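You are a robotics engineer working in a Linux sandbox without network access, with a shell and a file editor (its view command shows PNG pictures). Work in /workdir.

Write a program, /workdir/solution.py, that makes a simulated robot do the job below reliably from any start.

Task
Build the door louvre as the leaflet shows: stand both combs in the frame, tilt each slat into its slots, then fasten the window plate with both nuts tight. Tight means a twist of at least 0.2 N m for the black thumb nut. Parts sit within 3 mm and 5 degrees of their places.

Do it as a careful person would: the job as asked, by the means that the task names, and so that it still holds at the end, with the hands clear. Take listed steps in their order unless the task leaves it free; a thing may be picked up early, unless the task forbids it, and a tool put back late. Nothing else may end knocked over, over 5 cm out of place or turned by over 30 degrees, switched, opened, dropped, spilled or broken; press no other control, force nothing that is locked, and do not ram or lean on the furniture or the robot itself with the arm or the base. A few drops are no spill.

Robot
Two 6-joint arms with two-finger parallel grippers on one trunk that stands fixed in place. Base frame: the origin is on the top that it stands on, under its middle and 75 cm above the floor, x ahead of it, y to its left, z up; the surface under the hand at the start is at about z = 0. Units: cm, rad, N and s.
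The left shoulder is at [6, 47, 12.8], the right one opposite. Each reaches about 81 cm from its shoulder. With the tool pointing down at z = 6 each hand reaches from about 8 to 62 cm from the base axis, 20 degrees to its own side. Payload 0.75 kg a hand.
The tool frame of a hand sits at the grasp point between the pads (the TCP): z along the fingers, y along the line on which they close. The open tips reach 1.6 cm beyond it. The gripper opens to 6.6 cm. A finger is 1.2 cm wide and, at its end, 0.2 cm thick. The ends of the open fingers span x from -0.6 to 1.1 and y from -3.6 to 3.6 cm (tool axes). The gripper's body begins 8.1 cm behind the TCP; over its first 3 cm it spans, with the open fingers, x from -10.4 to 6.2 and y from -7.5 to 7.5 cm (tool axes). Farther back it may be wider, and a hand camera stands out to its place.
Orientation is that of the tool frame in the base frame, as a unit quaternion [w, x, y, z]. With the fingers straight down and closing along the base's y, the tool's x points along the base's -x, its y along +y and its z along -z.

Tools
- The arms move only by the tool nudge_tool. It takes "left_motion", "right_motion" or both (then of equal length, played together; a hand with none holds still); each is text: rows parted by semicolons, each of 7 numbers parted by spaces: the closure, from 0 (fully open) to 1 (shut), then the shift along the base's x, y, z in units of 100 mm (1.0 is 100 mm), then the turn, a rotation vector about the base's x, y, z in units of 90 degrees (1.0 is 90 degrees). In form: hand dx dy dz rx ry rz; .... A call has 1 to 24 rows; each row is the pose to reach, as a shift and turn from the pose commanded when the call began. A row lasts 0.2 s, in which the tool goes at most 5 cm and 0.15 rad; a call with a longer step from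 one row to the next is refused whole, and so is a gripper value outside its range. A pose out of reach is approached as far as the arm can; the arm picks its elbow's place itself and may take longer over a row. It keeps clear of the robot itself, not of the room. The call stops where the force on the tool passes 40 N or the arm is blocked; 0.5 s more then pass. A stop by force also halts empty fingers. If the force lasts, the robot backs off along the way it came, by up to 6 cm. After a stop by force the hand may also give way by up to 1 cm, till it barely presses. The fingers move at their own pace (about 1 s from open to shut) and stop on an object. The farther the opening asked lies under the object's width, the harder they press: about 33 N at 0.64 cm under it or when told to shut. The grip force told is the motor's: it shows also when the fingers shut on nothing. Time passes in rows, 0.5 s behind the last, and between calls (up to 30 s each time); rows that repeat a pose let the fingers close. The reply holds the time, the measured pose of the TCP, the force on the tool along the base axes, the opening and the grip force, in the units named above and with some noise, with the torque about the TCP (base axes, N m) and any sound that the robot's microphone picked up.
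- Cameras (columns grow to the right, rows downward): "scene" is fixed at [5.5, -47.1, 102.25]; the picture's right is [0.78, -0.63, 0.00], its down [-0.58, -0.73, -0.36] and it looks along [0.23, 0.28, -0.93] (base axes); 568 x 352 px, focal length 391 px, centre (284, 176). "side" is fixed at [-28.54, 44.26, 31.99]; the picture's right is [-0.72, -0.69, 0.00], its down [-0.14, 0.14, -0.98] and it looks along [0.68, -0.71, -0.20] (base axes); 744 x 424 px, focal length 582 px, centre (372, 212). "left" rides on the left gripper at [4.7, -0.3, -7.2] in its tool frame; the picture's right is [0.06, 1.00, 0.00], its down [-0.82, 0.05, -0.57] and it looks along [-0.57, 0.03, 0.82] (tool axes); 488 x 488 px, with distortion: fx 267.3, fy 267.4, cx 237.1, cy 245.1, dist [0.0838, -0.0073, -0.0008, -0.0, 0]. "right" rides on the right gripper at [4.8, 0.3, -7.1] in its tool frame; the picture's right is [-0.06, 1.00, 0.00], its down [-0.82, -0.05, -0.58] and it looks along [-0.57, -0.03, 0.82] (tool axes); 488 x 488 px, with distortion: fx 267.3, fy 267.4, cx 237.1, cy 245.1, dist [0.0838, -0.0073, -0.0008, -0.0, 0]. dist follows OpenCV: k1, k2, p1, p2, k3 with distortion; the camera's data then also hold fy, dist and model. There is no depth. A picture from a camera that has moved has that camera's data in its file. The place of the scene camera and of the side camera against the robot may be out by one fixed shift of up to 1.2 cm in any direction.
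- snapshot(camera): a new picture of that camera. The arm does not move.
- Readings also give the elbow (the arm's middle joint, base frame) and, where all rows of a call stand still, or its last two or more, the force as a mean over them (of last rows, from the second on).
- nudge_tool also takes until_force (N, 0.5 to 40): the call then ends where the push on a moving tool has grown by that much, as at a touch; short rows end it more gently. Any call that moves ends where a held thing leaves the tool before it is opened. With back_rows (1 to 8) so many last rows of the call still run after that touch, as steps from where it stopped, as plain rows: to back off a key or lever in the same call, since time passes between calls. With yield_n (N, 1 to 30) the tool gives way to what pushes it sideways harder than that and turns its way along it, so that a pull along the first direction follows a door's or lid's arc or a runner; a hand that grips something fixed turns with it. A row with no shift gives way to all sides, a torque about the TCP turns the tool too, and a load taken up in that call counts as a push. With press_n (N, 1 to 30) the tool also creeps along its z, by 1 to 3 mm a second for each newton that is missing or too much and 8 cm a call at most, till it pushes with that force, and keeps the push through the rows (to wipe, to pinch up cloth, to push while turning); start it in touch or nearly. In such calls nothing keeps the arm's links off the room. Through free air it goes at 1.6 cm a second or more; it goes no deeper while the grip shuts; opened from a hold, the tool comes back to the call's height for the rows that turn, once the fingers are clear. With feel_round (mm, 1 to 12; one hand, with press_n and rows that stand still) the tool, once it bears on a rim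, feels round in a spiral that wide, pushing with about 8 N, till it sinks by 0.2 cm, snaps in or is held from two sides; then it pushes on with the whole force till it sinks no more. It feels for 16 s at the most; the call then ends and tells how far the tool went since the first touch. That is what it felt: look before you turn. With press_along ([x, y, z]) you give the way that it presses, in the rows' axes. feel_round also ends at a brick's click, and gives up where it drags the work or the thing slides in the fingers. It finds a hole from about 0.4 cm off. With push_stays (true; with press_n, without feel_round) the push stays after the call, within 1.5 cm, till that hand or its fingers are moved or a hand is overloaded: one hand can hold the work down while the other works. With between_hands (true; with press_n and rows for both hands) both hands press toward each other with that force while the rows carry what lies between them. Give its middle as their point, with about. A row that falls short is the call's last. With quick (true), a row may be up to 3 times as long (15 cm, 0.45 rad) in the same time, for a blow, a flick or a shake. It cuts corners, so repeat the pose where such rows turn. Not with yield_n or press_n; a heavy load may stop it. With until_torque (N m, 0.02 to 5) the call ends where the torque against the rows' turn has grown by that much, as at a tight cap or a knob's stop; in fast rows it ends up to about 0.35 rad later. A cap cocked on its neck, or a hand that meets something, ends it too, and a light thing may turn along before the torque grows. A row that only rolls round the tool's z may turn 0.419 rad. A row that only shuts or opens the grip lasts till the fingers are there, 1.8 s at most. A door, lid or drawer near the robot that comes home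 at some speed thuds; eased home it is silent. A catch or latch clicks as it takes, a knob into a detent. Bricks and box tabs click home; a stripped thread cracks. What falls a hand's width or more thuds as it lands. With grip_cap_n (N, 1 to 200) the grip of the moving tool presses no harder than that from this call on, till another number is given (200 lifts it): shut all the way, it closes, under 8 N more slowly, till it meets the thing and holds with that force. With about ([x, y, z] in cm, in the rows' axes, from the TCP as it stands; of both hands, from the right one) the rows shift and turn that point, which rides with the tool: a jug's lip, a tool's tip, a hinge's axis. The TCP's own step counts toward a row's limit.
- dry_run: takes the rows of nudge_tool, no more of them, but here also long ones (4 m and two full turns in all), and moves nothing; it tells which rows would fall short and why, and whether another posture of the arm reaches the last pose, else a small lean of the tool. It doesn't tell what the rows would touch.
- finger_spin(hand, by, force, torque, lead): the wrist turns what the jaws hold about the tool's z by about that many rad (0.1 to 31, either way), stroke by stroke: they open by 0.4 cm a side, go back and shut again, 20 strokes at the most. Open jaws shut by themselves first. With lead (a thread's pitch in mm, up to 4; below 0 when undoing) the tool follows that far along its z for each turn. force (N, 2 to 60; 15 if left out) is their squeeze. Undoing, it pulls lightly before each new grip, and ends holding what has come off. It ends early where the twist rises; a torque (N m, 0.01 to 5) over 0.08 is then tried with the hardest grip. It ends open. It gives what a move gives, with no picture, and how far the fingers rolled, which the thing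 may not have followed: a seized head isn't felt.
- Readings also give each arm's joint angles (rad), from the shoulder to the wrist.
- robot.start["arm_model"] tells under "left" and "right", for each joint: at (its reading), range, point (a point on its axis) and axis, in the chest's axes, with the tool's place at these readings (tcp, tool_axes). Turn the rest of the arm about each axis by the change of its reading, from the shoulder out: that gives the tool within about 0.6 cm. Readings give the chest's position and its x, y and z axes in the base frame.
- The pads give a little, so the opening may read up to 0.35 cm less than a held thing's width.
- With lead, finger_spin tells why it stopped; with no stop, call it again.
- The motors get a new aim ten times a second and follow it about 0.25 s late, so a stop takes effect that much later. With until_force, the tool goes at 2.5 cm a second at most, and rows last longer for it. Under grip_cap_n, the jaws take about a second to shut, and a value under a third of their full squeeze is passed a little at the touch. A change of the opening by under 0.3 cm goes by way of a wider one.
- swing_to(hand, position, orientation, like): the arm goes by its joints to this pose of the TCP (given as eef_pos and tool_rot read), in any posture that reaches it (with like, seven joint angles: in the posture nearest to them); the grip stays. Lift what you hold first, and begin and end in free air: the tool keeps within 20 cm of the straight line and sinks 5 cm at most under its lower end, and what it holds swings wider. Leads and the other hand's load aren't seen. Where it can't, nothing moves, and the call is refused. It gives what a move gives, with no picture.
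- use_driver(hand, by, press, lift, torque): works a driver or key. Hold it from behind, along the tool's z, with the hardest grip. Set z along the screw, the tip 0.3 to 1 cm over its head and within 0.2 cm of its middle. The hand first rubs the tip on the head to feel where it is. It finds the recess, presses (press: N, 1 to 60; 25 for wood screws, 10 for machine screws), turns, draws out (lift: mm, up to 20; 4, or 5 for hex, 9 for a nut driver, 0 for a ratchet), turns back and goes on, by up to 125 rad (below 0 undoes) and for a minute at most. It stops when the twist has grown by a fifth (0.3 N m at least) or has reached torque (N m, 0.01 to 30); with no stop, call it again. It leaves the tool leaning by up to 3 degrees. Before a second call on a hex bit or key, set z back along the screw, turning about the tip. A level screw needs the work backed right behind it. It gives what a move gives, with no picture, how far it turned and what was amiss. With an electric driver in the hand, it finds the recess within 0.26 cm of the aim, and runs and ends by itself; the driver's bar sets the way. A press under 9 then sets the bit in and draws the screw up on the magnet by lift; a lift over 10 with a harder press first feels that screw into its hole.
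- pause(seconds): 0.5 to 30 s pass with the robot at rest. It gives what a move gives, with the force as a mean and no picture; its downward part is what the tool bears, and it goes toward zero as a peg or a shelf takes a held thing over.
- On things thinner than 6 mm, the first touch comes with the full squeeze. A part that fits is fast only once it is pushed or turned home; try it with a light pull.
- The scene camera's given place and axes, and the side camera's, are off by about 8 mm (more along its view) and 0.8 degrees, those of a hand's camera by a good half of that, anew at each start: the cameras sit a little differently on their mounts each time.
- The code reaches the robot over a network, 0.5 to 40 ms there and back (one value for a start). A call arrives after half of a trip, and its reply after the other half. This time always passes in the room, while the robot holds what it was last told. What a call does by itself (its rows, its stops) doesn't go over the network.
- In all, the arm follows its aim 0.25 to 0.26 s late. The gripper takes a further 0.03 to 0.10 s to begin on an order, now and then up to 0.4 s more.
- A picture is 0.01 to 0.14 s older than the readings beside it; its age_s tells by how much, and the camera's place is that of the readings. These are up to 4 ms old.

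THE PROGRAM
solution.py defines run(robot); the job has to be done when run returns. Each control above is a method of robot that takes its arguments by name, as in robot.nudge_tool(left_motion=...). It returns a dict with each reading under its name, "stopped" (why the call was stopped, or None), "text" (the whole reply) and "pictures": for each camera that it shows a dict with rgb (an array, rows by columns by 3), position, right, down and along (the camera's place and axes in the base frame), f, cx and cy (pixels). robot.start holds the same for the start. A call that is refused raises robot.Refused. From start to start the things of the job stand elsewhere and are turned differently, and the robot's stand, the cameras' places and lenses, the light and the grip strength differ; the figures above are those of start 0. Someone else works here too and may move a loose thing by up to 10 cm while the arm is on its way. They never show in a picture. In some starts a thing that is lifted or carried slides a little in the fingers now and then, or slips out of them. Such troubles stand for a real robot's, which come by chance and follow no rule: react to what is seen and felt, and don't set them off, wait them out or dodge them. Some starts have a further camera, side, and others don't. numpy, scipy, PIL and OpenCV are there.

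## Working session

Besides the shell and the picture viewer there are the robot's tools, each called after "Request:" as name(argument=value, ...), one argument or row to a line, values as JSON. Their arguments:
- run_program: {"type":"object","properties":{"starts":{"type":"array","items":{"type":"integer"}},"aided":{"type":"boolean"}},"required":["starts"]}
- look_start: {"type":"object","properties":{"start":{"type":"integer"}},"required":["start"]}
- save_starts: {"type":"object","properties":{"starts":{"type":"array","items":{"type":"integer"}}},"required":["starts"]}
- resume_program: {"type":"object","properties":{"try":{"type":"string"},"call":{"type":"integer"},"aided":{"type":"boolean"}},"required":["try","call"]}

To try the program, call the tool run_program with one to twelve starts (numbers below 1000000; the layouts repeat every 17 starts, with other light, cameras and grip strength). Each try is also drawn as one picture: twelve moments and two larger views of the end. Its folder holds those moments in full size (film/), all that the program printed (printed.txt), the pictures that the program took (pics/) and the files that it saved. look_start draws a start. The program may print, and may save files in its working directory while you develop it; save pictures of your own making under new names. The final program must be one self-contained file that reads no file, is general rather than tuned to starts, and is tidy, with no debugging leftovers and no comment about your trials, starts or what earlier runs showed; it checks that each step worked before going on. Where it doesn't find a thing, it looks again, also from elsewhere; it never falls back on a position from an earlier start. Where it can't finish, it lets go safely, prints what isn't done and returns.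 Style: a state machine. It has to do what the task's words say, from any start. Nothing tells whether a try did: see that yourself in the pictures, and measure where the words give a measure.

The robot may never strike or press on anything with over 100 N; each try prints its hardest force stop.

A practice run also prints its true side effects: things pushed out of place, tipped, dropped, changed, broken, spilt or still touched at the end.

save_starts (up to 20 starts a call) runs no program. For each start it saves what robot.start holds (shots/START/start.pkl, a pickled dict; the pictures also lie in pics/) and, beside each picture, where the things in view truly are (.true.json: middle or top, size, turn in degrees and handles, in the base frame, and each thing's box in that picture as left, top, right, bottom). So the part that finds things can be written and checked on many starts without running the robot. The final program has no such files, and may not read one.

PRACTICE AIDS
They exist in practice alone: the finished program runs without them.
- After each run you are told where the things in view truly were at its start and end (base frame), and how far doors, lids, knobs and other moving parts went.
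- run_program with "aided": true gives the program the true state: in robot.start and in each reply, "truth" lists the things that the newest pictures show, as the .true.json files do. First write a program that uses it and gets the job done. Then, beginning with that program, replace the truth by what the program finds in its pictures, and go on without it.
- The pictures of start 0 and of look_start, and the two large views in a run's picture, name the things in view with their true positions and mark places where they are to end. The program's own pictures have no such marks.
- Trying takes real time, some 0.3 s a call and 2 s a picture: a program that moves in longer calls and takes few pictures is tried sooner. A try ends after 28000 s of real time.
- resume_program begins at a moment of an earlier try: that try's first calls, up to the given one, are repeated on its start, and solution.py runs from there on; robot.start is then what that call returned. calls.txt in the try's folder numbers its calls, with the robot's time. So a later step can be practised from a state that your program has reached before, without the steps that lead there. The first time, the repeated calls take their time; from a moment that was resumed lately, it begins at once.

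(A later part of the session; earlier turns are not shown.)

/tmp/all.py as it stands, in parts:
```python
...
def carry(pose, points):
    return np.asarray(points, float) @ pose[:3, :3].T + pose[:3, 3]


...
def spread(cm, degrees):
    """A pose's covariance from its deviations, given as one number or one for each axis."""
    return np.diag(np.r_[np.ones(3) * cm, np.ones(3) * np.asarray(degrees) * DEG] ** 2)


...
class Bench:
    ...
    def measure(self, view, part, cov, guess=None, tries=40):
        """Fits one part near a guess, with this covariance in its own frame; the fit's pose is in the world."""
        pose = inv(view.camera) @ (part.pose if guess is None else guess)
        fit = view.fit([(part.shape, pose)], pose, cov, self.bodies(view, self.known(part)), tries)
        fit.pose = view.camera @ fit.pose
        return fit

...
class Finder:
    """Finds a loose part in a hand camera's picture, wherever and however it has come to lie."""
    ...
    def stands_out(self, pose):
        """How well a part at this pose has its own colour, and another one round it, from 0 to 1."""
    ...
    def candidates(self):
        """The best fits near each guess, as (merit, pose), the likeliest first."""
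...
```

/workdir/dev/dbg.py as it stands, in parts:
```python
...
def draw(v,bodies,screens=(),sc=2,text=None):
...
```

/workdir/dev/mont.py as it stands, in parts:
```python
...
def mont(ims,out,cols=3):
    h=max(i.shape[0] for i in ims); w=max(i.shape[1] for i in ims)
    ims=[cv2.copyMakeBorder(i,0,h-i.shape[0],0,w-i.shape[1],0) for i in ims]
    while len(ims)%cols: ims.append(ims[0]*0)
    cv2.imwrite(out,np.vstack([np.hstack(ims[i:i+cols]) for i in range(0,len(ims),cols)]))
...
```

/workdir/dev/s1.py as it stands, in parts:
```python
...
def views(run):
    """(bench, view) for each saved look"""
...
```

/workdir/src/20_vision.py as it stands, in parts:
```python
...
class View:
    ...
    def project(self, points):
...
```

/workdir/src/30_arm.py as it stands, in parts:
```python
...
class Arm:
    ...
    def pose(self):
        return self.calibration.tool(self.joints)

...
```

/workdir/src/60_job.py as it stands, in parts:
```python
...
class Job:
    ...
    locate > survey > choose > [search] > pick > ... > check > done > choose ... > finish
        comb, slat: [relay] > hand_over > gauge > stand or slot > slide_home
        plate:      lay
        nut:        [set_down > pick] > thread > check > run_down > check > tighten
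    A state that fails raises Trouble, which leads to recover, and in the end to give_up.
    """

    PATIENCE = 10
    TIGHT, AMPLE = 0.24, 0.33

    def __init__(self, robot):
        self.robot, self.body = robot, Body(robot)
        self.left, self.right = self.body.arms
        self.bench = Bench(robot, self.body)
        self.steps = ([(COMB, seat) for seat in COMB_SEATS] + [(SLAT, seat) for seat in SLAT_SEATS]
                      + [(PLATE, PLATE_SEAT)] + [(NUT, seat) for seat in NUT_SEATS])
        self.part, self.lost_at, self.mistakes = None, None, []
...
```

Request:
run_program(
  starts=[30,31,32,33,34,35,36,37,38,39,40,41],
  aided=true,
)

```text
start 30: the program ran to its end; ended at 3 s after 2 calls; force stops 0; side effects: none; picture: runs/019_start30/film.png
truly, at the start (base frame, cm): comb plate middle [25.0, -24.5, 2.9], turned -90.0 degrees; comb plate middle [36.2, -59.0, 2.9], turned 0.0 degrees; louvre slat middle [43.6, -6.5, 2.8], turned -90.0 degrees; louvre slat middle [29.8, -6.5, 2.8], turned -90.0 degrees; louvre slat middle [43.6, -0.3, 2.8], turned -90.0 degrees; louvre slat middle [29.8, -0.3, 2.8], turned -90.0 degrees; louvre slat middle [43.6, 5.9, 2.8], turned -90.0 degrees; louvre slat middle [29.8, 5.9, 2.8], turned -90.0 degrees; louvre slat middle [43.6, 12.1, 2.8], turned -90.0 degrees; louvre slat middle [29.8, 12.1, 2.8], turned -90.0 degrees; louvre slat middle [31.2, -24.5, 2.8], turned 0.0 degrees; small window plate middle [36.2, -47.3, 2.8], turned 0.0 degrees; black thumb nut middle [20.7, -4.4, 1.2], turned -68.0 degrees; black thumb nut middle [20.6, -9.7, 1.0], turned 57.0 degrees; louvre frame middle [42.4, -24.5, 4.3], turned -90.0 degrees; green kitting board middle [36.2, -24.5, 1.4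], turned -90.0 degrees
truly, at the end (base frame, cm): comb plate middle [25.0, -24.5, 2.9], turned -90.0 degrees; comb plate middle [36.2, -59.0, 2.9], turned 0.0 degrees; louvre slat middle [43.6, -6.5, 2.8], turned -90.0 degrees; louvre slat middle [29.8, -6.5, 2.8], turned -90.0 degrees; louvre slat middle [43.6, -0.3, 2.8], turned -90.0 degrees; louvre slat middle [29.8, -0.3, 2.8], turned -90.0 degrees; louvre slat middle [43.6, 5.9, 2.8], turned -90.0 degrees; louvre slat middle [29.8, 5.9, 2.8], turned -90.0 degrees; louvre slat middle [43.6, 12.1, 2.8], turned -90.0 degrees; louvre slat middle [29.8, 12.1, 2.8], turned -90.0 degrees; louvre slat middle [31.2, -24.5, 2.8], turned 0.0 degrees; small window plate middle [36.2, -47.3, 2.8], turned 0.0 degrees; black thumb nut middle [20.7, -4.4, 1.2], turned -68.0 degrees; black thumb nut middle [20.6, -9.7, 1.0], turned 57.0 degrees; louvre frame middle [42.4, -24.5, 4.3], turned -90.0 degrees; green kitting board middle [36.2, -24.5, 1.4], turned -90.0 degrees
GRIP 18.8 16.9

start 31: the program ran to its end; ended at 3 s after 2 calls; force stops 0; side effects: none; picture: runs/019_start31/film.png
truly, at the start (base frame, cm): comb plate middle [25.0, -24.5, 2.9], turned -90.0 degrees; comb plate middle [36.2, -59.0, 2.9], turned 0.0 degrees; louvre slat middle [43.6, -6.5, 2.8], turned -90.0 degrees; louvre slat middle [29.8, -6.5, 2.8], turned -90.0 degrees; louvre slat middle [43.6, -0.3, 2.8], turned -90.0 degrees; louvre slat middle [29.8, -0.3, 2.8], turned -90.0 degrees; louvre slat middle [43.6, 5.9, 2.8], turned -90.0 degrees; louvre slat middle [29.8, 5.9, 2.8], turned -90.0 degrees; louvre slat middle [43.6, 12.1, 2.8], turned -90.0 degrees; louvre slat middle [29.8, 12.1, 2.8],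 turned -90.0 degrees; louvre slat middle [31.2, -24.5, 2.8], turned 0.0 degrees; small window plate middle [36.2, -47.3, 2.8], turned 0.0 degrees; black thumb nut middle [19.2, -0.1, 0.8], turned 60.0 degrees; black thumb nut middle [16.8, -22.7, 0.8], turned 9.0 degrees; louvre frame middle [42.4, -24.5, 4.3], turned -90.0 degrees; green kitting board middle [36.2, -24.5, 1.4], turned -90.0 degrees
truly, at the end (base frame, cm): comb plate middle [25.0, -24.5, 2.9], turned -90.0 degrees; comb plate middle [36.2, -59.0, 2.9], turned 0.0 degrees; louvre slat middle [43.6, -6.5, 2.8], turned -90.0 degrees; louvre slat middle [29.8, -6.5, 2.8], turned -90.0 degrees; louvre slat middle [43.6, -0.3, 2.8], turned -90.0 degrees; louvre slat middle [29.8, -0.3, 2.8], turned -90.0 degrees; louvre slat middle [43.6, 5.9, 2.8], turned -90.0 degrees; louvre slat middle [29.8, 5.9, 2.8], turned -90.0 degrees; louvre slat middle [43.6, 12.1, 2.8], turned -90.0 degrees; louvre slat middle [29.8, 12.1, 2.8], turned -90.0 degrees; louvre slat middle [31.2, -24.5, 2.8], turned 0.0 degrees; small window plate middle [36.2, -47.3, 2.8], turned 0.0 degrees; black thumb nut middle [19.2, -0.1, 0.8], turned 60.0 degrees; black thumb nut middle [16.8, -22.7, 0.8], turned 9.0 degrees; louvre frame middle [42.4, -24.5, 4.3], turned -90.0 degrees; green kitting board middle [36.2, -24.5, 1.4], turned -90.0 degrees
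GRIP 23.3 24.0

start 32: the program ran to its end; ended at 3 s after 2 calls; force stops 0; side effects: none; picture: runs/019_start32/film.png
truly, at the start (base frame, cm): comb plate middle [25.0, -24.5, 2.9], turned -90.0 degrees; comb plate middle [36.2, -59.0, 2.9], turned 0.0 degrees; louvre slat middle [43.6, -6.5, 2.8], turned -90.0 degrees; louvre slat middle [29.8, -6.5, 2.8], turned -90.0 degrees; louvre slat middle [43.6, -0.3, 2.8], turned -90.0 degrees; louvre slat middle [29.8, -0.3, 2.8], turned -90.0 degrees; louvre slat middle [43.6, 5.9, 2.8], turned -90.0 degrees; louvre slat middle [29.8, 5.9, 2.8], turned -90.0 degrees; louvre slat middle [43.6, 12.1, 2.8], turned -90.0 degrees; louvre slat middle [29.8, 12.1, 2.8], turned -90.0 degrees; louvre slat middle [31.2, -24.5, 2.8], turned 0.0 degrees; small window plate middle [36.2, -47.3, 2.8], turned 0.0 degrees; black thumb nut middle [19.5, -15.5, 0.8], turned 130.0 degrees; black thumb nut middle [16.4, -24.3, 0.8], turned -32.0 degrees; louvre frame middle [42.4, -24.5, 4.3], turned -90.0 degrees; green kitting board middle [36.2, -24.5, 1.4], turned -90.0 degrees
truly, at the end (base frame, cm): comb plate middle [25.0, -24.5, 2.9], turned -90.0 degrees; comb plate middle [36.2, -59.0, 2.9], turned 0.0 degrees; louvre slat middle [43.6, -6.5, 2.8], turned -90.0 degrees; louvre slat middle [29.8, -6.5, 2.8], turned -90.0 degrees; louvre slat middle [43.6, -0.3, 2.8], turned -90.0 degrees; louvre slat middle [29.8, -0.3, 2.8], turned -90.0 degrees; louvre slat middle [43.6, 5.9, 2.8], turned -90.0 degrees; louvre slat middle [29.8, 5.9, 2.8], turned -90.0 degrees; louvre slat middle [43.6, 12.1, 2.8], turned -90.0 degrees; louvre slat middle [29.8, 12.1, 2.8], turned -90.0 degrees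; louvre slat middle [31.2, -24.5, 2.8], turned 0.0 degrees; small window plate middle [36.2, -47.3, 2.8], turned 0.0 degrees; black thumb nut middle [19.5, -15.5, 0.8], turned 130.0 degrees; black thumb nut middle [16.4, -24.3, 0.8], turned -32.0 degrees; louvre frame middle [42.4, -24.5, 4.3], turned -90.0 degrees; green kitting board middle [36.2, -24.5, 1.4], turned -90.0 degrees
GRIP 18.0 18.1

start 33: the program ran to its end; ended at 3 s after 2 calls; force stops 0; side effects: none; picture: runs/019_start33/film.png
truly, at the start (base frame, cm): comb plate middle [25.0, -24.5, 2.9], turned -90.0 degrees; comb plate middle [36.2, -59.0, 2.9], turned 0.0 degrees; louvre slat middle [43.6, -6.5, 2.8], turned -90.0 degrees; louvre slat middle [29.8, -6.5, 2.8], turned -90.0 degrees; louvre slat middle [43.6, -0.3, 2.8], turned -90.0 degrees; louvre slat middle [29.8, -0.3, 2.8], turned -90.0 degrees; louvre slat middle [43.6, 5.9, 2.8], turned -90.0 degrees; louvre slat middle [29.8, 5.9, 2.8], turned -90.0 degrees; louvre slat middle [43.6, 12.1, 2.8], turned -90.0 degrees; louvre slat middle [29.8, 12.1, 2.8], turned -90.0 degrees; louvre slat middle [31.2, -24.5, 2.8], turned 0.0 degrees; small window plate middle [36.2, -47.3, 2.8], turned 0.0 degrees; black thumb nut middle [17.9, -17.6, 0.8], turned 91.0 degrees; black thumb nut middle [19.1, -24.2, 0.8], turned 50.0 degrees; louvre frame middle [42.4, -24.5, 4.3], turned -90.0 degrees; green kitting board middle [36.2, -24.5, 1.4], turned -90.0 degrees
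truly, at the end (base frame, cm): comb plate middle [25.0, -24.5, 2.9], turned -90.0 degrees; comb plate middle [36.2, -59.0, 2.9], turned 0.0 degrees; louvre slat middle [43.6, -6.5, 2.8], turned -90.0 degrees; louvre slat middle [29.8, -6.5, 2.8], turned -90.0 degrees; louvre slat middle [43.6, -0.3, 2.8], turned -90.0 degrees; louvre slat middle [29.8, -0.3, 2.8], turned -90.0 degrees; louvre slat middle [43.6, 5.9, 2.8], turned -90.0 degrees; louvre slat middle [29.8, 5.9, 2.8], turned -90.0 degrees; louvre slat middle [43.6, 12.1, 2.8], turned -90.0 degrees; louvre slat middle [29.8, 12.1, 2.8], turned -90.0 degrees; louvre slat middle [31.2, -24.5, 2.8], turned 0.0 degrees; small window plate middle [36.2, -47.3, 2.8], turned 0.0 degrees; black thumb nut middle [17.9, -17.6, 0.8], turned 91.0 degrees; black thumb nut middle [19.1, -24.2, 0.8], turned 50.0 degrees; louvre frame middle [42.4, -24.5, 4.3], turned -90.0 degrees; green kitting board middle [36.2, -24.5, 1.4], turned -90.0 degrees
GRIP 24.9 24.6

start 34: the program ran to its end; ended at 3 s after 2 calls; force stops 0; side effects: none; picture: runs/019_start34/film.png
truly, at the start (base frame, cm): comb plate middle [25.0, -24.5, 2.9], turned -90.0 degrees; comb plate middle [36.2, -59.0, 2.9], turned 0.0 degrees; louvre slat middle [43.6, -6.5, 2.8], turned -90.0 degrees; louvre slat middle [29.8, -6.5, 2.8], turned -90.0 degrees; louvre slat middle [43.6, -0.3, 2.8], turned -90.0 degrees; louvre slat middle [29.8, -0.3, 2.8], turned -90.0 degrees; louvre slat middle [43.6, 5.9, 2.8], turned -90.0 degrees; louvre slat middle [29.8, 5.9, 2.8], turned -90.0 degrees; louvre slat middle [43.6, 12.1, 2.8], turned -90.0 degrees; louvre slat middle [29.8, 12.1, 2.8], turned -90.0 degrees;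 louvre slat middle [31.2, -24.5, 2.8], turned 0.0 degrees; small window plate middle [36.2, -47.3, 2.8], turned 0.0 degrees; black thumb nut middle [17.2, -10.4, 0.8], turned 161.0 degrees; black thumb nut middle [18.9, -15.1, 0.8], turned -77.0 degrees; louvre frame middle [42.4, -24.5, 4.3], turned -90.0 degrees; green kitting board middle [36.2, -24.5, 1.4], turned -90.0 degrees
truly, at the end (base frame, cm): comb plate middle [25.0, -24.5, 2.9], turned -90.0 degrees; comb plate middle [36.2, -59.0, 2.9], turned 0.0 degrees; louvre slat middle [43.6, -6.5, 2.8], turned -90.0 degrees; louvre slat middle [29.8, -6.5, 2.8], turned -90.0 degrees; louvre slat middle [43.6, -0.3, 2.8], turned -90.0 degrees; louvre slat middle [29.8, -0.3, 2.8], turned -90.0 degrees; louvre slat middle [43.6, 5.9, 2.8], turned -90.0 degrees; louvre slat middle [29.8, 5.9, 2.8], turned -90.0 degrees; louvre slat middle [43.6, 12.1, 2.8], turned -90.0 degrees; louvre slat middle [29.8, 12.1, 2.8], turned -90.0 degrees; louvre slat middle [31.2, -24.5, 2.8], turned 0.0 degrees; small window plate middle [36.2, -47.3, 2.8], turned 0.0 degrees; black thumb nut middle [17.2, -10.4, 0.8], turned 161.0 degrees; black thumb nut middle [18.9, -15.1, 0.8], turned -77.0 degrees; louvre frame middle [42.4, -24.5, 4.3], turned -90.0 degrees; green kitting board middle [36.2, -24.5, 1.4], turned -90.0 degrees
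GRIP 25.3 25.4

start 35: the program ran to its end; ended at 3 s after 2 calls; force stops 0; side effects: none; picture: runs/019_start35/film.png
truly, at the start (base frame, cm): comb plate middle [25.0, -24.5, 2.9], turned -90.0 degrees; comb plate middle [36.2, -59.0, 2.9], turned 0.0 degrees; louvre slat middle [43.6, -6.5, 2.8], turned -90.0 degrees; louvre slat middle [29.8, -6.5, 2.8], turned -90.0 degrees; louvre slat middle [43.6, -0.3, 2.8], turned -90.0 degrees; louvre slat middle [29.8, -0.3, 2.8], turned -90.0 degrees; louvre slat middle [43.6, 5.9, 2.8], turned -90.0 degrees; louvre slat middle [29.8, 5.9, 2.8], turned -90.0 degrees; louvre slat middle [43.6, 12.1, 2.8], turned -90.0 degrees; louvre slat middle [29.8, 12.1, 2.8], turned -90.0 degrees; louvre slat middle [31.2, -24.5, 2.8], turned 0.0 degrees; small window plate middle [36.2, -47.3, 2.8], turned 0.0 degrees; black thumb nut middle [20.4, -0.9, 1.0], turned 56.0 degrees; black thumb nut middle [15.3, -24.5, 0.8], turned -23.0 degrees; green kitting board middle [36.2, -24.5, 1.4], turned -90.0 degrees; louvre frame middle [42.4, -24.5, 4.3], turned -90.0 degrees
truly, at the end (base frame, cm): comb plate middle [25.0, -24.5, 2.9], turned -90.0 degrees; comb plate middle [36.2, -59.0, 2.9], turned 0.0 degrees; louvre slat middle [43.6, -6.5, 2.8], turned -90.0 degrees; louvre slat middle [29.8, -6.5, 2.8], turned -90.0 degrees; louvre slat middle [43.6, -0.3, 2.8], turned -90.0 degrees; louvre slat middle [29.8, -0.3, 2.8], turned -90.0 degrees; louvre slat middle [43.6, 5.9, 2.8], turned -90.0 degrees; louvre slat middle [29.8, 5.9, 2.8], turned -90.0 degrees; louvre slat middle [43.6, 12.1, 2.8], turned -90.0 degrees; louvre slat middle [29.8, 12.1, 2.8], turned -90.0 degrees;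 louvre slat middle [31.2, -24.5, 2.8], turned 0.0 degrees; small window plate middle [36.2, -47.3, 2.8], turned 0.0 degrees; black thumb nut middle [20.4, -0.9, 1.0], turned 56.0 degrees; black thumb nut middle [15.3, -24.5, 0.8], turned -23.0 degrees; green kitting board middle [36.2, -24.5, 1.4], turned -90.0 degrees; louvre frame middle [42.4, -24.5, 4.3], turned -90.0 degrees
GRIP 25.5 25.0

start 36: the program ran to its end; ended at 3 s after 2 calls; force stops 0; side effects: none; picture: runs/019_start36/film.png
truly, at the start (base frame, cm): comb plate middle [25.0, -24.5, 2.9], turned -90.0 degrees; comb plate middle [36.2, -59.0, 2.9], turned 0.0 degrees; louvre slat middle [43.6, -6.5, 2.8], turned -90.0 degrees; louvre slat middle [29.8, -6.5, 2.8], turned -90.0 degrees; louvre slat middle [43.6, -0.3, 2.8], turned -90.0 degrees; louvre slat middle [29.8, -0.3, 2.8], turned -90.0 degrees; louvre slat middle [43.6, 5.9, 2.8], turned -90.0 degrees; louvre slat middle [29.8, 5.9, 2.8], turned -90.0 degrees; louvre slat middle [43.6, 12.1, 2.8], turned -90.0 degrees; louvre slat middle [29.8, 12.1, 2.8], turned -90.0 degrees; louvre slat middle [31.2, -24.5, 2.8], turned 0.0 degrees; small window plate middle [36.2, -47.3, 2.8], turned 0.0 degrees; black thumb nut middle [20.2, -42.9, 0.8], turned -169.0 degrees; black thumb nut middle [18.0, -18.0, 0.8], turned -65.0 degrees; louvre frame middle [42.4, -24.5, 4.3], turned -90.0 degrees; green kitting board middle [36.2, -24.5, 1.4], turned -90.0 degrees
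truly, at the end (base frame, cm): comb plate middle [25.0, -24.5, 2.9], turned -90.0 degrees; comb plate middle [36.2, -59.0, 2.9], turned 0.0 degrees; louvre slat middle [43.6, -6.5, 2.8], turned -90.0 degrees; louvre slat middle [29.8, -6.5, 2.8], turned -90.0 degrees; louvre slat middle [43.6, -0.3, 2.8], turned -90.0 degrees; louvre slat middle [29.8, -0.3, 2.8], turned -90.0 degrees; louvre slat middle [43.6, 5.9, 2.8], turned -90.0 degrees; louvre slat middle [29.8, 5.9, 2.8], turned -90.0 degrees; louvre slat middle [43.6, 12.1, 2.8], turned -90.0 degrees; louvre slat middle [29.8, 12.1, 2.8], turned -90.0 degrees; louvre slat middle [31.2, -24.5, 2.8], turned 0.0 degrees; small window plate middle [36.2, -47.3, 2.8], turned 0.0 degrees; black thumb nut middle [20.2, -42.9, 0.8], turned -169.0 degrees; black thumb nut middle [18.0, -18.0, 0.8], turned -65.0 degrees; louvre frame middle [42.4, -24.5, 4.3], turned -90.0 degrees; green kitting board middle [36.2, -24.5, 1.4], turned -90.0 degrees
GRIP 16.8 16.9

start 37: the program ran to its end; ended at 3 s after 2 calls; force stops 0; side effects: none; picture: runs/019_start37/film.png
truly, at the start (base frame, cm): comb plate middle [25.0, -24.5, 2.9], turned -90.0 degrees; comb plate middle [36.2, -59.0, 2.9], turned 0.0 degrees; louvre slat middle [43.6, -6.5, 2.8], turned -90.0 degrees; louvre slat middle [29.8, -6.5, 2.8], turned -90.0 degrees; louvre slat middle [43.6, -0.3, 2.8], turned -90.0 degrees; louvre slat middle [29.8, -0.3, 2.8], turned -90.0 degrees; louvre slat middle [43.6, 5.9, 2.8], turned -90.0 degrees; louvre slat middle [29.8, 5.9, 2.8], turned -90.0 degrees; louvre slat middle [43.6, 12.1, 2.8], turned -90.0 degrees; louvre slat middle [29.8, 12.1, 2.8], turned -90.0 degrees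; louvre slat middle [31.2, -24.5, 2.8], turned 0.0 degrees; small window plate middle [36.2, -47.3, 2.8], turned 0.0 degrees; black thumb nut middle [16.8, -16.3, 0.8], turned -49.0 degrees; black thumb nut middle [30.3, -14.7, 2.0], turned 68.0 degrees; louvre frame middle [42.4, -24.5, 4.3], turned -90.0 degrees; green kitting board middle [36.2, -24.5, 1.4], turned -90.0 degrees
truly, at the end (base frame, cm): comb plate middle [25.0, -24.5, 2.9], turned -90.0 degrees; comb plate middle [36.2, -59.0, 2.9], turned 0.0 degrees; louvre slat middle [43.6, -6.5, 2.8], turned -90.0 degrees; louvre slat middle [29.8, -6.5, 2.8], turned -90.0 degrees; louvre slat middle [43.6, -0.3, 2.8], turned -90.0 degrees; louvre slat middle [29.8, -0.3, 2.8], turned -90.0 degrees; louvre slat middle [43.6, 5.9, 2.8], turned -90.0 degrees; louvre slat middle [29.8, 5.9, 2.8], turned -90.0 degrees; louvre slat middle [43.6, 12.1, 2.8], turned -90.0 degrees; louvre slat middle [29.8, 12.1, 2.8], turned -90.0 degrees; louvre slat middle [31.2, -24.5, 2.8], turned 0.0 degrees; small window plate middle [36.2, -47.3, 2.8], turned 0.0 degrees; black thumb nut middle [16.8, -16.3, 0.8], turned -49.0 degrees; black thumb nut middle [30.3, -14.7, 2.0], turned 68.0 degrees; louvre frame middle [42.4, -24.5, 4.3], turned -90.0 degrees; green kitting board middle [36.2, -24.5, 1.4], turned -90.0 degrees
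GRIP 23.7 26.3

start 38: the program ran to its end; ended at 3 s after 2 calls; force stops 0; side effects: none; picture: runs/019_start38/film.png
truly, at the start (base frame, cm): comb plate middle [25.0, -24.5, 2.9], turned -90.0 degrees; comb plate middle [36.2, -59.0, 2.9], turned 0.0 degrees; louvre slat middle [43.6, -6.5, 2.8], turned -90.0 degrees; louvre slat middle [29.8, -6.5, 2.8], turned -90.0 degrees; louvre slat middle [43.6, -0.3, 2.8], turned -90.0 degrees; louvre slat middle [29.8, -0.3, 2.8], turned -90.0 degrees; louvre slat middle [43.6, 5.9, 2.8], turned -90.0 degrees; louvre slat middle [29.8, 5.9, 2.8], turned -90.0 degrees; louvre slat middle [43.6, 12.1, 2.8], turned -90.0 degrees; louvre slat middle [29.8, 12.1, 2.8], turned -90.0 degrees; louvre slat middle [31.2, -24.5, 2.8], turned 0.0 degrees; small window plate middle [36.2, -47.3, 2.8], turned 0.0 degrees; black thumb nut middle [20.3, 0.1, 0.8], turned -83.0 degrees; black thumb nut middle [31.9, -15.1, 2.0], turned 167.0 degrees; louvre frame middle [42.4, -24.5, 4.3], turned -90.0 degrees; green kitting board middle [36.2, -24.5, 1.4], turned -90.0 degrees
truly, at the end (base frame, cm): comb plate middle [25.0, -24.5, 2.9], turned -90.0 degrees; comb plate middle [36.2, -59.0, 2.9], turned 0.0 degrees; louvre slat middle [43.6, -6.5, 2.8], turned -90.0 degrees; louvre slat middle [29.8, -6.5, 2.8], turned -90.0 degrees; louvre slat middle [43.6, -0.3, 2.8], turned -90.0 degrees; louvre slat middle [29.8, -0.3, 2.8], turned -90.0 degrees; louvre slat middle [43.6, 5.9, 2.8], turned -90.0 degrees; louvre slat middle [29.8, 5.9, 2.8], turned -90.0 degrees; louvre slat middle [43.6, 12.1, 2.8], turned -90.0 degrees; louvre slat middle [29.8, 12.1, 2.8], turned -90.0 degrees;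 louvre slat middle [31.2, -24.5, 2.8], turned 0.0 degrees; small window plate middle [36.2, -47.3, 2.8], turned 0.0 degrees; black thumb nut middle [20.3, 0.1, 0.8], turned -83.0 degrees; black thumb nut middle [31.9, -15.1, 2.0], turned 167.0 degrees; louvre frame middle [42.4, -24.5, 4.3], turned -90.0 degrees; green kitting board middle [36.2, -24.5, 1.4], turned -90.0 degrees
GRIP 23.0 23.3

start 39: the program ran to its end; ended at 3 s after 2 calls; force stops 0; side effects: none; picture: runs/019_start39/film.png
truly, at the start (base frame, cm): comb plate middle [25.0, -24.5, 2.9], turned -90.0 degrees; comb plate middle [36.2, -59.0, 2.9], turned 0.0 degrees; louvre slat middle [43.6, -6.5, 2.8], turned -90.0 degrees; louvre slat middle [29.8, -6.5, 2.8], turned -90.0 degrees; louvre slat middle [43.6, -0.3, 2.8], turned -90.0 degrees; louvre slat middle [29.8, -0.3, 2.8], turned -90.0 degrees; louvre slat middle [43.6, 5.9, 2.8], turned -90.0 degrees; louvre slat middle [29.8, 5.9, 2.8], turned -90.0 degrees; louvre slat middle [43.6, 12.1, 2.8], turned -90.0 degrees; louvre slat middle [29.8, 12.1, 2.8], turned -90.0 degrees; louvre slat middle [31.2, -24.5, 2.8], turned 0.0 degrees; small window plate middle [36.2, -47.3, 2.8], turned 0.0 degrees; black thumb nut middle [17.0, -23.6, 0.8], turned -37.0 degrees; black thumb nut middle [16.9, -34.7, 0.8], turned 91.0 degrees; louvre frame middle [42.4, -24.5, 4.3], turned -90.0 degrees; green kitting board middle [36.2, -24.5, 1.4], turned -90.0 degrees
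truly, at the end (base frame, cm): comb plate middle [25.0, -24.5, 2.9], turned -90.0 degrees; comb plate middle [36.2, -59.0, 2.9], turned 0.0 degrees; louvre slat middle [43.6, -6.5, 2.8], turned -90.0 degrees; louvre slat middle [29.8, -6.5, 2.8], turned -90.0 degrees; louvre slat middle [43.6, -0.3, 2.8], turned -90.0 degrees; louvre slat middle [29.8, -0.3, 2.8], turned -90.0 degrees; louvre slat middle [43.6, 5.9, 2.8], turned -90.0 degrees; louvre slat middle [29.8, 5.9, 2.8], turned -90.0 degrees; louvre slat middle [43.6, 12.1, 2.8], turned -90.0 degrees; louvre slat middle [29.8, 12.1, 2.8], turned -90.0 degrees; louvre slat middle [31.2, -24.5, 2.8], turned 0.0 degrees; small window plate middle [36.2, -47.3, 2.8], turned 0.0 degrees; black thumb nut middle [17.0, -23.6, 0.8], turned -37.0 degrees; black thumb nut middle [16.9, -34.7, 0.8], turned 91.0 degrees; louvre frame middle [42.4, -24.5, 4.3], turned -90.0 degrees; green kitting board middle [36.2, -24.5, 1.4], turned -90.0 degrees
GRIP 24.8 24.5

start 40: the program ran to its end; ended at 3 s after 2 calls; force stops 0; side effects: none; picture: runs/019_start40/film.png
truly, at the start (base frame, cm): comb plate middle [25.0, -24.5, 2.9], turned -90.0 degrees; comb plate middle [36.2, -59.0, 2.9], turned 0.0 degrees; louvre slat middle [43.6, -6.5, 2.8], turned -90.0 degrees; louvre slat middle [29.8, -6.5, 2.8], turned -90.0 degrees; louvre slat middle [43.6, -0.3, 2.8], turned -90.0 degrees; louvre slat middle [29.8, -0.3, 2.8], turned -90.0 degrees; louvre slat middle [43.6, 5.9, 2.8], turned -90.0 degrees; louvre slat middle [29.8, 5.9, 2.8], turned -90.0 degrees; louvre slat middle [43.6, 12.1, 2.8], turned -90.0 degrees; louvre slat middle [29.8, 12.1, 2.8], turned -90.0 degrees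; louvre slat middle [31.2, -24.5, 2.8], turned 0.0 degrees; small window plate middle [36.2, -47.3, 2.8], turned 0.0 degrees; black thumb nut middle [14.9, -24.3, 0.8], turned 153.0 degrees; black thumb nut middle [17.2, -34.9, 0.8], turned -26.0 degrees; louvre frame middle [42.4, -24.5, 4.3], turned -90.0 degrees; green kitting board middle [36.2, -24.5, 1.4], turned -90.0 degrees
truly, at the end (base frame, cm): comb plate middle [25.0, -24.5, 2.9], turned -90.0 degrees; comb plate middle [36.2, -59.0, 2.9], turned 0.0 degrees; louvre slat middle [43.6, -6.5, 2.8], turned -90.0 degrees; louvre slat middle [29.8, -6.5, 2.8], turned -90.0 degrees; louvre slat middle [43.6, -0.3, 2.8], turned -90.0 degrees; louvre slat middle [29.8, -0.3, 2.8], turned -90.0 degrees; louvre slat middle [43.6, 5.9, 2.8], turned -90.0 degrees; louvre slat middle [29.8, 5.9, 2.8], turned -90.0 degrees; louvre slat middle [43.6, 12.1, 2.8], turned -90.0 degrees; louvre slat middle [29.8, 12.1, 2.8], turned -90.0 degrees; louvre slat middle [31.2, -24.5, 2.8], turned 0.0 degrees; small window plate middle [36.2, -47.3, 2.8], turned 0.0 degrees; black thumb nut middle [14.9, -24.3, 0.8], turned 153.0 degrees; black thumb nut middle [17.2, -34.9, 0.8], turned -26.0 degrees; louvre frame middle [42.4, -24.5, 4.3], turned -90.0 degrees; green kitting board middle [36.2, -24.5, 1.4], turned -90.0 degrees
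GRIP 25.5 23.2

start 41: the program ran to its end; ended at 3 s after 2 calls; force stops 0; side effects: none; picture: runs/019_start41/film.png
truly, at the start (base frame, cm): comb plate middle [25.0, -24.5, 2.9], turned -90.0 degrees; comb plate middle [36.2, -59.0, 2.9], turned 0.0 degrees; louvre slat middle [43.6, -6.5, 2.8], turned -90.0 degrees; louvre slat middle [29.8, -6.5, 2.8], turned -90.0 degrees; louvre slat middle [43.6, -0.3, 2.8], turned -90.0 degrees; louvre slat middle [29.8, -0.3, 2.8], turned -90.0 degrees; louvre slat middle [43.6, 5.9, 2.8], turned -90.0 degrees; louvre slat middle [29.8, 5.9, 2.8], turned -90.0 degrees; louvre slat middle [43.6, 12.1, 2.8], turned -90.0 degrees; louvre slat middle [29.8, 12.1, 2.8], turned -90.0 degrees; louvre slat middle [31.2, -24.5, 2.8], turned 0.0 degrees; small window plate middle [36.2, -47.3, 2.8], turned 0.0 degrees; black thumb nut middle [17.9, -9.2, 0.8], turned -99.0 degrees; black thumb nut middle [31.2, -34.5, 2.0], turned -90.0 degrees; louvre frame middle [42.4, -24.5, 4.3], turned -90.0 degrees; green kitting board middle [36.2, -24.5, 1.4], turned -90.0 degrees
truly, at the end (base frame, cm): comb plate middle [25.0, -24.5, 2.9], turned -90.0 degrees; comb plate middle [36.2, -59.0, 2.9], turned 0.0 degrees; louvre slat middle [43.6, -6.5, 2.8], turned -90.0 degrees; louvre slat middle [29.8, -6.5, 2.8], turned -90.0 degrees; louvre slat middle [43.6, -0.3, 2.8], turned -90.0 degrees; louvre slat middle [29.8, -0.3, 2.8], turned -90.0 degrees; louvre slat middle [43.6, 5.9, 2.8], turned -90.0 degrees; louvre slat middle [29.8, 5.9, 2.8], turned -90.0 degrees; louvre slat middle [43.6, 12.1, 2.8], turned -90.0 degrees; louvre slat middle [29.8, 12.1, 2.8], turned -90.0 degrees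; louvre slat middle [31.2, -24.5, 2.8], turned 0.0 degrees; small window plate middle [36.2, -47.3, 2.8], turned 0.0 degrees; black thumb nut middle [17.9, -9.2, 0.8], turned -99.0 degrees; black thumb nut middle [31.2, -34.5, 2.0], turned -90.0 degrees; louvre frame middle [42.4, -24.5, 4.3], turned -90.0 degrees; green kitting board middle [36.2, -24.5, 1.4], turned -90.0 degrees
GRIP 25.5 25.1
```

```bash
cd /workdir; sed -i 's/TIGHT, AMPLE = 0.24, 0.33/TIGHT, AMPLE = 0.225, 0.33/' src/60_job.py; cat dev/s1.py dev/n7.py dev/par.sh dev/mont.py; sed -n 800,850p runs/016_start19/printed.txt | grep -v "move\|push" | cut -c1-170; ls runs/016_start19/pics | tail -40 | tr '\n' ' '
```

```text
from lib import *
import json,io
SHAPES=dict(COMB=COMB,SLAT=SLAT,PLATE=PLATE,NUT=NUT,FRAME=FRAME,BOARD=BOARD)
def thaw(f):
    class U(pickle.Unpickler):
        def persistent_load(s,k): return None if k=='robot' else globals()[k[2:]] if k[:2]=='c:' else SHAPES[k]
    return U(open(f,'rb')).load()
def views(run):
    """(bench, view) for each saved look"""
    pics={s:[] for s in 'lr'}
    for f in sorted(glob.glob('/workdir/runs/%s/pics/*_left.json'%run)+glob.glob('/workdir/runs/%s/pics/*_right.json'%run)):
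        pics['l' if 'left' in f[-10:] else 'r'].append((f,json.load(open(f))))
    for f in sorted(glob.glob('/workdir/runs/%s/v*.pkl'%run)):
        def get(f=f):
            d=thaw(f); b=d['bench']; arm=b.body.left if f[-5]=='l' else b.body.right
            want=(arm.told@arm.calibration.nominal_mount)
            g,j=min(pics[f[-5]],key=lambda p:np.linalg.norm(np.array(p[1]['position'])-want[:3,3])+10*np.linalg.norm(np.array(p[1]['along'])-want[:3,2])+10*np.linalg.norm(np.array(p[1]['right'])-want[:3,0]))
            j=dict(j,rgb=cv2.imread(g[:-4]+'png')[:,:,::-1]); v=View(j); v.camera=d['camera']
            for h in b.body.arms: block_fingers(v,inv(h.pose)@v.camera,h.width)
            return b,v
        yield os.path.basename(f)[:-4],get
if __name__=='__main__':
  ims=[]
  for run,names in (('008_start3',('v001r','v005r','v008r','v011r','v013r','v007l')),):
    for name,get in views(run):
        if name not in names: continue
        b,v=get(); K=shift(36.2,-24.5)@inv(b.board.pose); B=[]
        for i in (2,3,5,7,14):
            p=b.parts[i]; old=p.pose; p.pose=None; t=time.time(); F=Finder(b,v,p); r=F.find()
            seen=old is not None and v.shows(carry(inv(v.camera)@old,p.shape.table[:,:3])).mean()
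            print(name,i,'%.1fs'%(time.time()-t),'inview %.2f'%seen,['%.2f/%.2f %s %d'%(m,sh,np.round(carry(K,P[:3,3]),1),np.degrees(np.arccos(min(1,P[2,2])))) for m,P,sh in r[:3]], None if old is None else np.round(carry(K,old[:3,3]),1)); p.pose=old
            if r: B.append((p.shape,inv(v.camera)@r[0][1]))
        ims.append(draw(v,B,sc=1,text=name))
  mont(ims,'/workdir/v/a.png',3)
from n3 import *
for run,name,b,v,out in cases([sys.argv[1]]):
    if name[-1]=='l' and not out: continue
    P=[q for q in b.parts if q.shape is NUT and q.seat is None]
    for q in P: q.pose=None
    F=Finder(b,v,P[0]); F.merits=F.candidates()
    tr=[(t['tilt'],max([(float(round(m,2)),int(np.degrees(np.arccos(min(1,p[2,2]))))) for m,p in F.merits if np.linalg.norm(p[:3,3]-c)<1.2],default=None)) for t,c,pc,w in out]
    fp=[(float(round(m,2)),np.round(p[:3,3])) for m,p in F.merits if m>.65 and all(np.linalg.norm(p[:3,3]-c)>1.2 for t,c,pc,w in out)]
    if tr or fp: print(run,name,tr,'FP',fp[:2])
export OMP_NUM_THREADS=1 OPENBLAS_NUM_THREADS=1
s=$1; shift; rm -f /tmp/par_*.txt
for r in "$@"; do python3 $s $r > /tmp/par_$r.txt 2>&1 & sleep 2; done; wait; cat /tmp/par_*.txt
import sys,pickle,glob,cv2,numpy as np
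def mont(ims,out,cols=3):
    h=max(i.shape[0] for i in ims); w=max(i.shape[1] for i in ims)
    ims=[cv2.copyMakeBorder(i,0,h-i.shape[0],0,w-i.shape[1],0) for i in ims]
    while len(ims)%cols: ims.append(ims[0]*0)
    cv2.imwrite(out,np.vstack([np.hstack(ims[i:i+cols]) for i in range(0,len(ims),cols)]))
if __name__=='__main__':
    out=sys.argv[1]; sc=float(sys.argv[2]); cols=int(sys.argv[3]); ims=[]
    for f in sys.argv[4:]:
        if f.endswith('pkl'):
            d=pickle.load(open(f,'rb')); c=d['cam']; im=d['pictures'][c]['rgb'][:,:,::-1]
        else: im=cv2.imread(f); c='right' if ('right' in f or 'left' in f) else ''
        if c in('left','right'): im=im[::-1,::-1]
        im=cv2.resize(np.ascontiguousarray(im),None,fx=sc,fy=sc,interpolation=cv2.INTER_CUBIC)
        cv2.putText(im,f.split('/')[-1][:-4],(5,18),0,.55,(0,0,255),1)
        ims.append(im)
    mont(ims,out,cols)
           meas    0.75 52 [ 0.14 -0.1   0.33  8.42  0.44  0.04]
Setback in pick: the part is not where it was
== recover call 395 t 900 real 1668 steps left 1
== search call 395 t 900 real 1668 steps left 1
 397       look  r 0.87 954 [-0.04  0.08 -0.05  0.19  0.14 -0.07]
           find    ['0.38 [ 46.4 -30.3   7.7] 50', '0.37 [ 35.6 -12.8   2.4] 101', '0.26 [ 35.6 -13.    2.4] 78', '0.22 [ 46.6 -30.4   7.6] 133']
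 399       look  r 0.88 996 [-0.13 -0.05  0.05  0.01  0.11 -0.04]
           find    ['0.38 [ 36.1 -12.9   2.6] 88', '0.33 [ 45.8 -34.    7.2] 135', '0.32 [ 36.1 -12.9   2.5] 90', '0.19 [ 37.  -29.6   7.5] 60']
 401       look  r 0.89 858 [ 0.01  0.02  0.06 -0.35  0.09  0.02]
           find    []
 403       look  r 0.83 1401 [-0.11 -0.04 -0.02 -0.06  0.1  -0.09]
           find    ['0.79 [ 20.2 -43.    1. ] 0', '0.73 [ 20.3 -43.1   0.9] 1', '0.69 [ 35.3 -22.9   2.5] 45', '0.69 [ 35.5 -22.9   2.4] 44']
== pick call 403 t 916 real 1697 steps left 1
 405       look  r 0.89 16 [-0.04 -0.13 -0.02  0.15 -0.05  0.  ]
           find    ['0.76 [ 20.1 -43.    1. ] 0', '0.70 [ 20.1 -43.    0.9] 7', '0.40 [ 20.5 -43.1   2.3] 21', '0.30 [ 21.3 -43.3   2.7] 95']
 408 928.0 grip  r [-0.03  0.02 -0.05  0.01  0.11 -0.  ] F [ 1.7 -1.1  3.3] w 2.5
== carry_on call 409 t 929 real 1716 steps left 1
== thread call 409 t 929 real 1716 steps left 1
 411       look  r 0.97 277 [-0.02 -0.07  0.06  0.04 -0.02  0.09]
           frame           [ 0.01  0.08 -0.06  0.01 -0.06 -0.12] tot [-0.03 -0.03 -0.03  0.01 -0.   -0.04]
           meas    0.53 17 [ 0.02 -0.03 -0.1   0.05  2.71  0.  ]
Setback in thread: the part does not show in the fingers
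== recover call 411 t 932 real 1723 steps left 1
== carry_on call 411 t 932 real 1723 steps left 1
== thread call 411 t 932 real 1723 steps left 1
 413       look  r 0.98 298 [-0.09  0.04  0.01 -0.04  0.08 -0.07]
           frame           [-0.07 -0.04 -0.    0.   -0.01  0.05] tot [-0.1  -0.07 -0.03  0.01 -0.01  0.01]
           meas    0.66 21 [ 0.03 -0.05 -0.1   0.15  3.59  0.  ]
 417 942.6 grip  r [-0.05  0.08 -0.37 -0.09  0.36  0.23] F [-0.7 -0.7 -0.1] w 3.6
== check call 418 t 944 real 1749 steps left 1
441_right.json 441_right.png 443_right.json 443_right.png 445_right.json 445_right.png 447_right.json 447_right.png 449_right.json 449_right.png 451_right.json 451_right.png 453_right.json 453_right.png 455_right.json 455_right.png 462_right.json 462_right.png 464_right.json 464_right.png 471_right.json 471_right.png 480_right.json 480_right.png 490_right.json 490_right.png 498_right.json 498_right.png 507_right.json 507_right.png 515_right.json 515_right.png 523_right.json 523_right.png 531_right.json 531_right.png 539_right.json 539_right.png 546_right.json 546_right.png 
```

```bash
cd /workdir/dev; cat lib.py | head -30; cat > q1.py <<'E'
from s1 import *
ims=[]
for name,get in views('016_start19'):
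    if name in ('v393r','v403r','v405r','v411r'):
        b,v=get()
        im=np.clip(v.rgb[:,:,::-1],0,255).astype(np.uint8)
        m=np.repeat(v.is_black[...,None],3,2).astype(np.uint8)*255
        ims+= [np.ascontiguousarray(im[::-1,::-1]),np.ascontiguousarray(m[::-1,::-1])]
mont(ims[::2]+ims[1::2],'/workdir/v/a.png',4)
E
python3 q1.py
```

```text
import glob,pickle,time,sys,os
open('/tmp/all.py','w').write(''.join(open(_f).read() for _f in sorted(glob.glob('/workdir/src/*.py')))); exec(compile(open('/tmp/all.py').read(),'/tmp/all.py','exec'))
np.set_printoptions(linewidth=200,suppress=True,precision=2)
from mont import mont
def load(f):
    d=pickle.load(open(f,'rb')); return View(d['pictures'][d['cam']])
def draw(v,bodies,screens=(),sc=2,flip=True,text=None,im=None):
    if im is None:
        im=cv2.resize(np.clip(v.rgb[:,:,::-1],0,255).astype(np.uint8),None,fx=sc,fy=sc,interpolation=cv2.INTER_CUBIC)
        cs,_=cv2.findContours(cv2.resize(v.blocked,None,fx=sc,fy=sc,interpolation=cv2.INTER_NEAREST),cv2.RETR_LIST,cv2.CHAIN_APPROX_NONE)
        cv2.drawContours(im,cs,-1,(200,0,200),1)
    rows=v.outline(bodies,screens) if bodies else []
    if len(rows):
        px,n,_=v.linearise(rows,np.eye(4)); off=v.edge_offsets(px,n,2)
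        for p,o,r in zip(px,off,rows):
            c=(0,255,0) if abs(o)<.5+r[6] else (0,0,255)
            cv2.circle(im,tuple(np.round(((p+.5)*sc-.5)*8).astype(int)),8,c,-1,cv2.LINE_AA,3)
    if flip: im=np.ascontiguousarray(im[::-1,::-1])
    if text: cv2.putText(im,text,(5,18),0,.55,(0,255,255),1)
    return im
```

View /workdir/v/a.png

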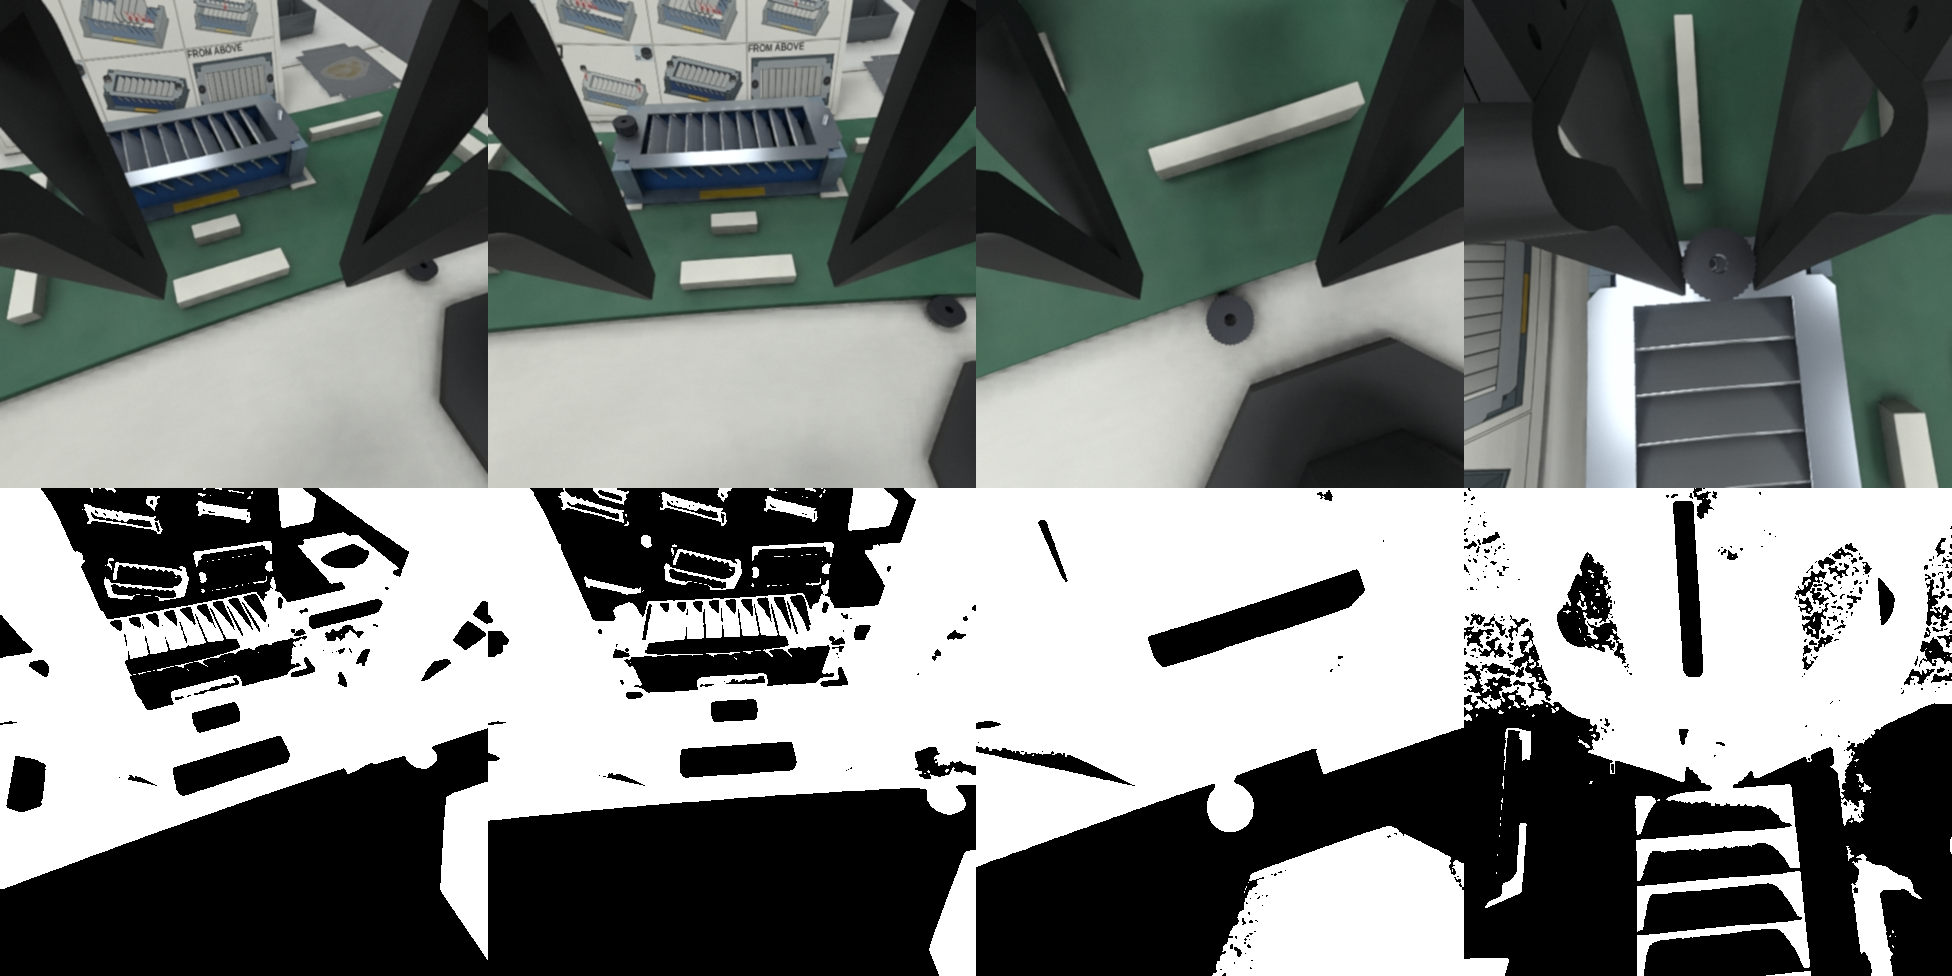

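```bash
cd /workdir/dev; cat > q1.py <<'E'
from s1 import *
ims=[]
for name,get in views('016_start19'):
    if name in ('v316r','v323r','v403r','v405r','v411r','v413r'):
        b,v=get(); P=[q for q in b.parts if q.shape is NUT and q.seat is None]
        if name<'v41':
            for q in P: q.pose=None
            F=Finder(b,v,P[0]); c=F.candidates(); m,pose=c[0]
            f=b.measure(v,P[0],spread(0.05,0.5),pose,0)
            print(name,m,F.stands_out(pose),f.share,f.visible,len(NUT.table))
        else:
            p=P[0]; f=b.measure(v,p,spread((0.25, 0.1, 0.25), (1.5, 10, 0.01))); pose=f.pose; print(name,f.share,f.visible)
        px=v.project(carry(inv(v.camera),pose[:3,3])).astype(int)
        im=draw(v,[(NUT,inv(v.camera)@pose)],sc=5,flip=False)
        im=cv2.copyMakeBorder(im,300,300,300,300,0)[px[1]*5+50:px[1]*5+550,px[0]*5+50:px[0]*5+550]
        ims.append(np.ascontiguousarray(np.clip(im[::-1,::-1]*1.6,0,255).astype(np.uint8)))
mont(ims,'/workdir/v/a.png',3)
E
python3 q1.py
```

```text
v316r 0.8456651456651456 0.9714285714285714 1.0 [48] 296
v323r 0.894472033855096 0.9416713404374649 0.8636363636363636 [66] 296
v403r 0.7930981958923778 0.9661963917847556 0.75 [68] 296
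v405r 0.7604928594210343 0.9574967753531252 0.8392857142857143 [56] 296
v411r 0.53125 [32]
v413r 0.65625 [32]
```

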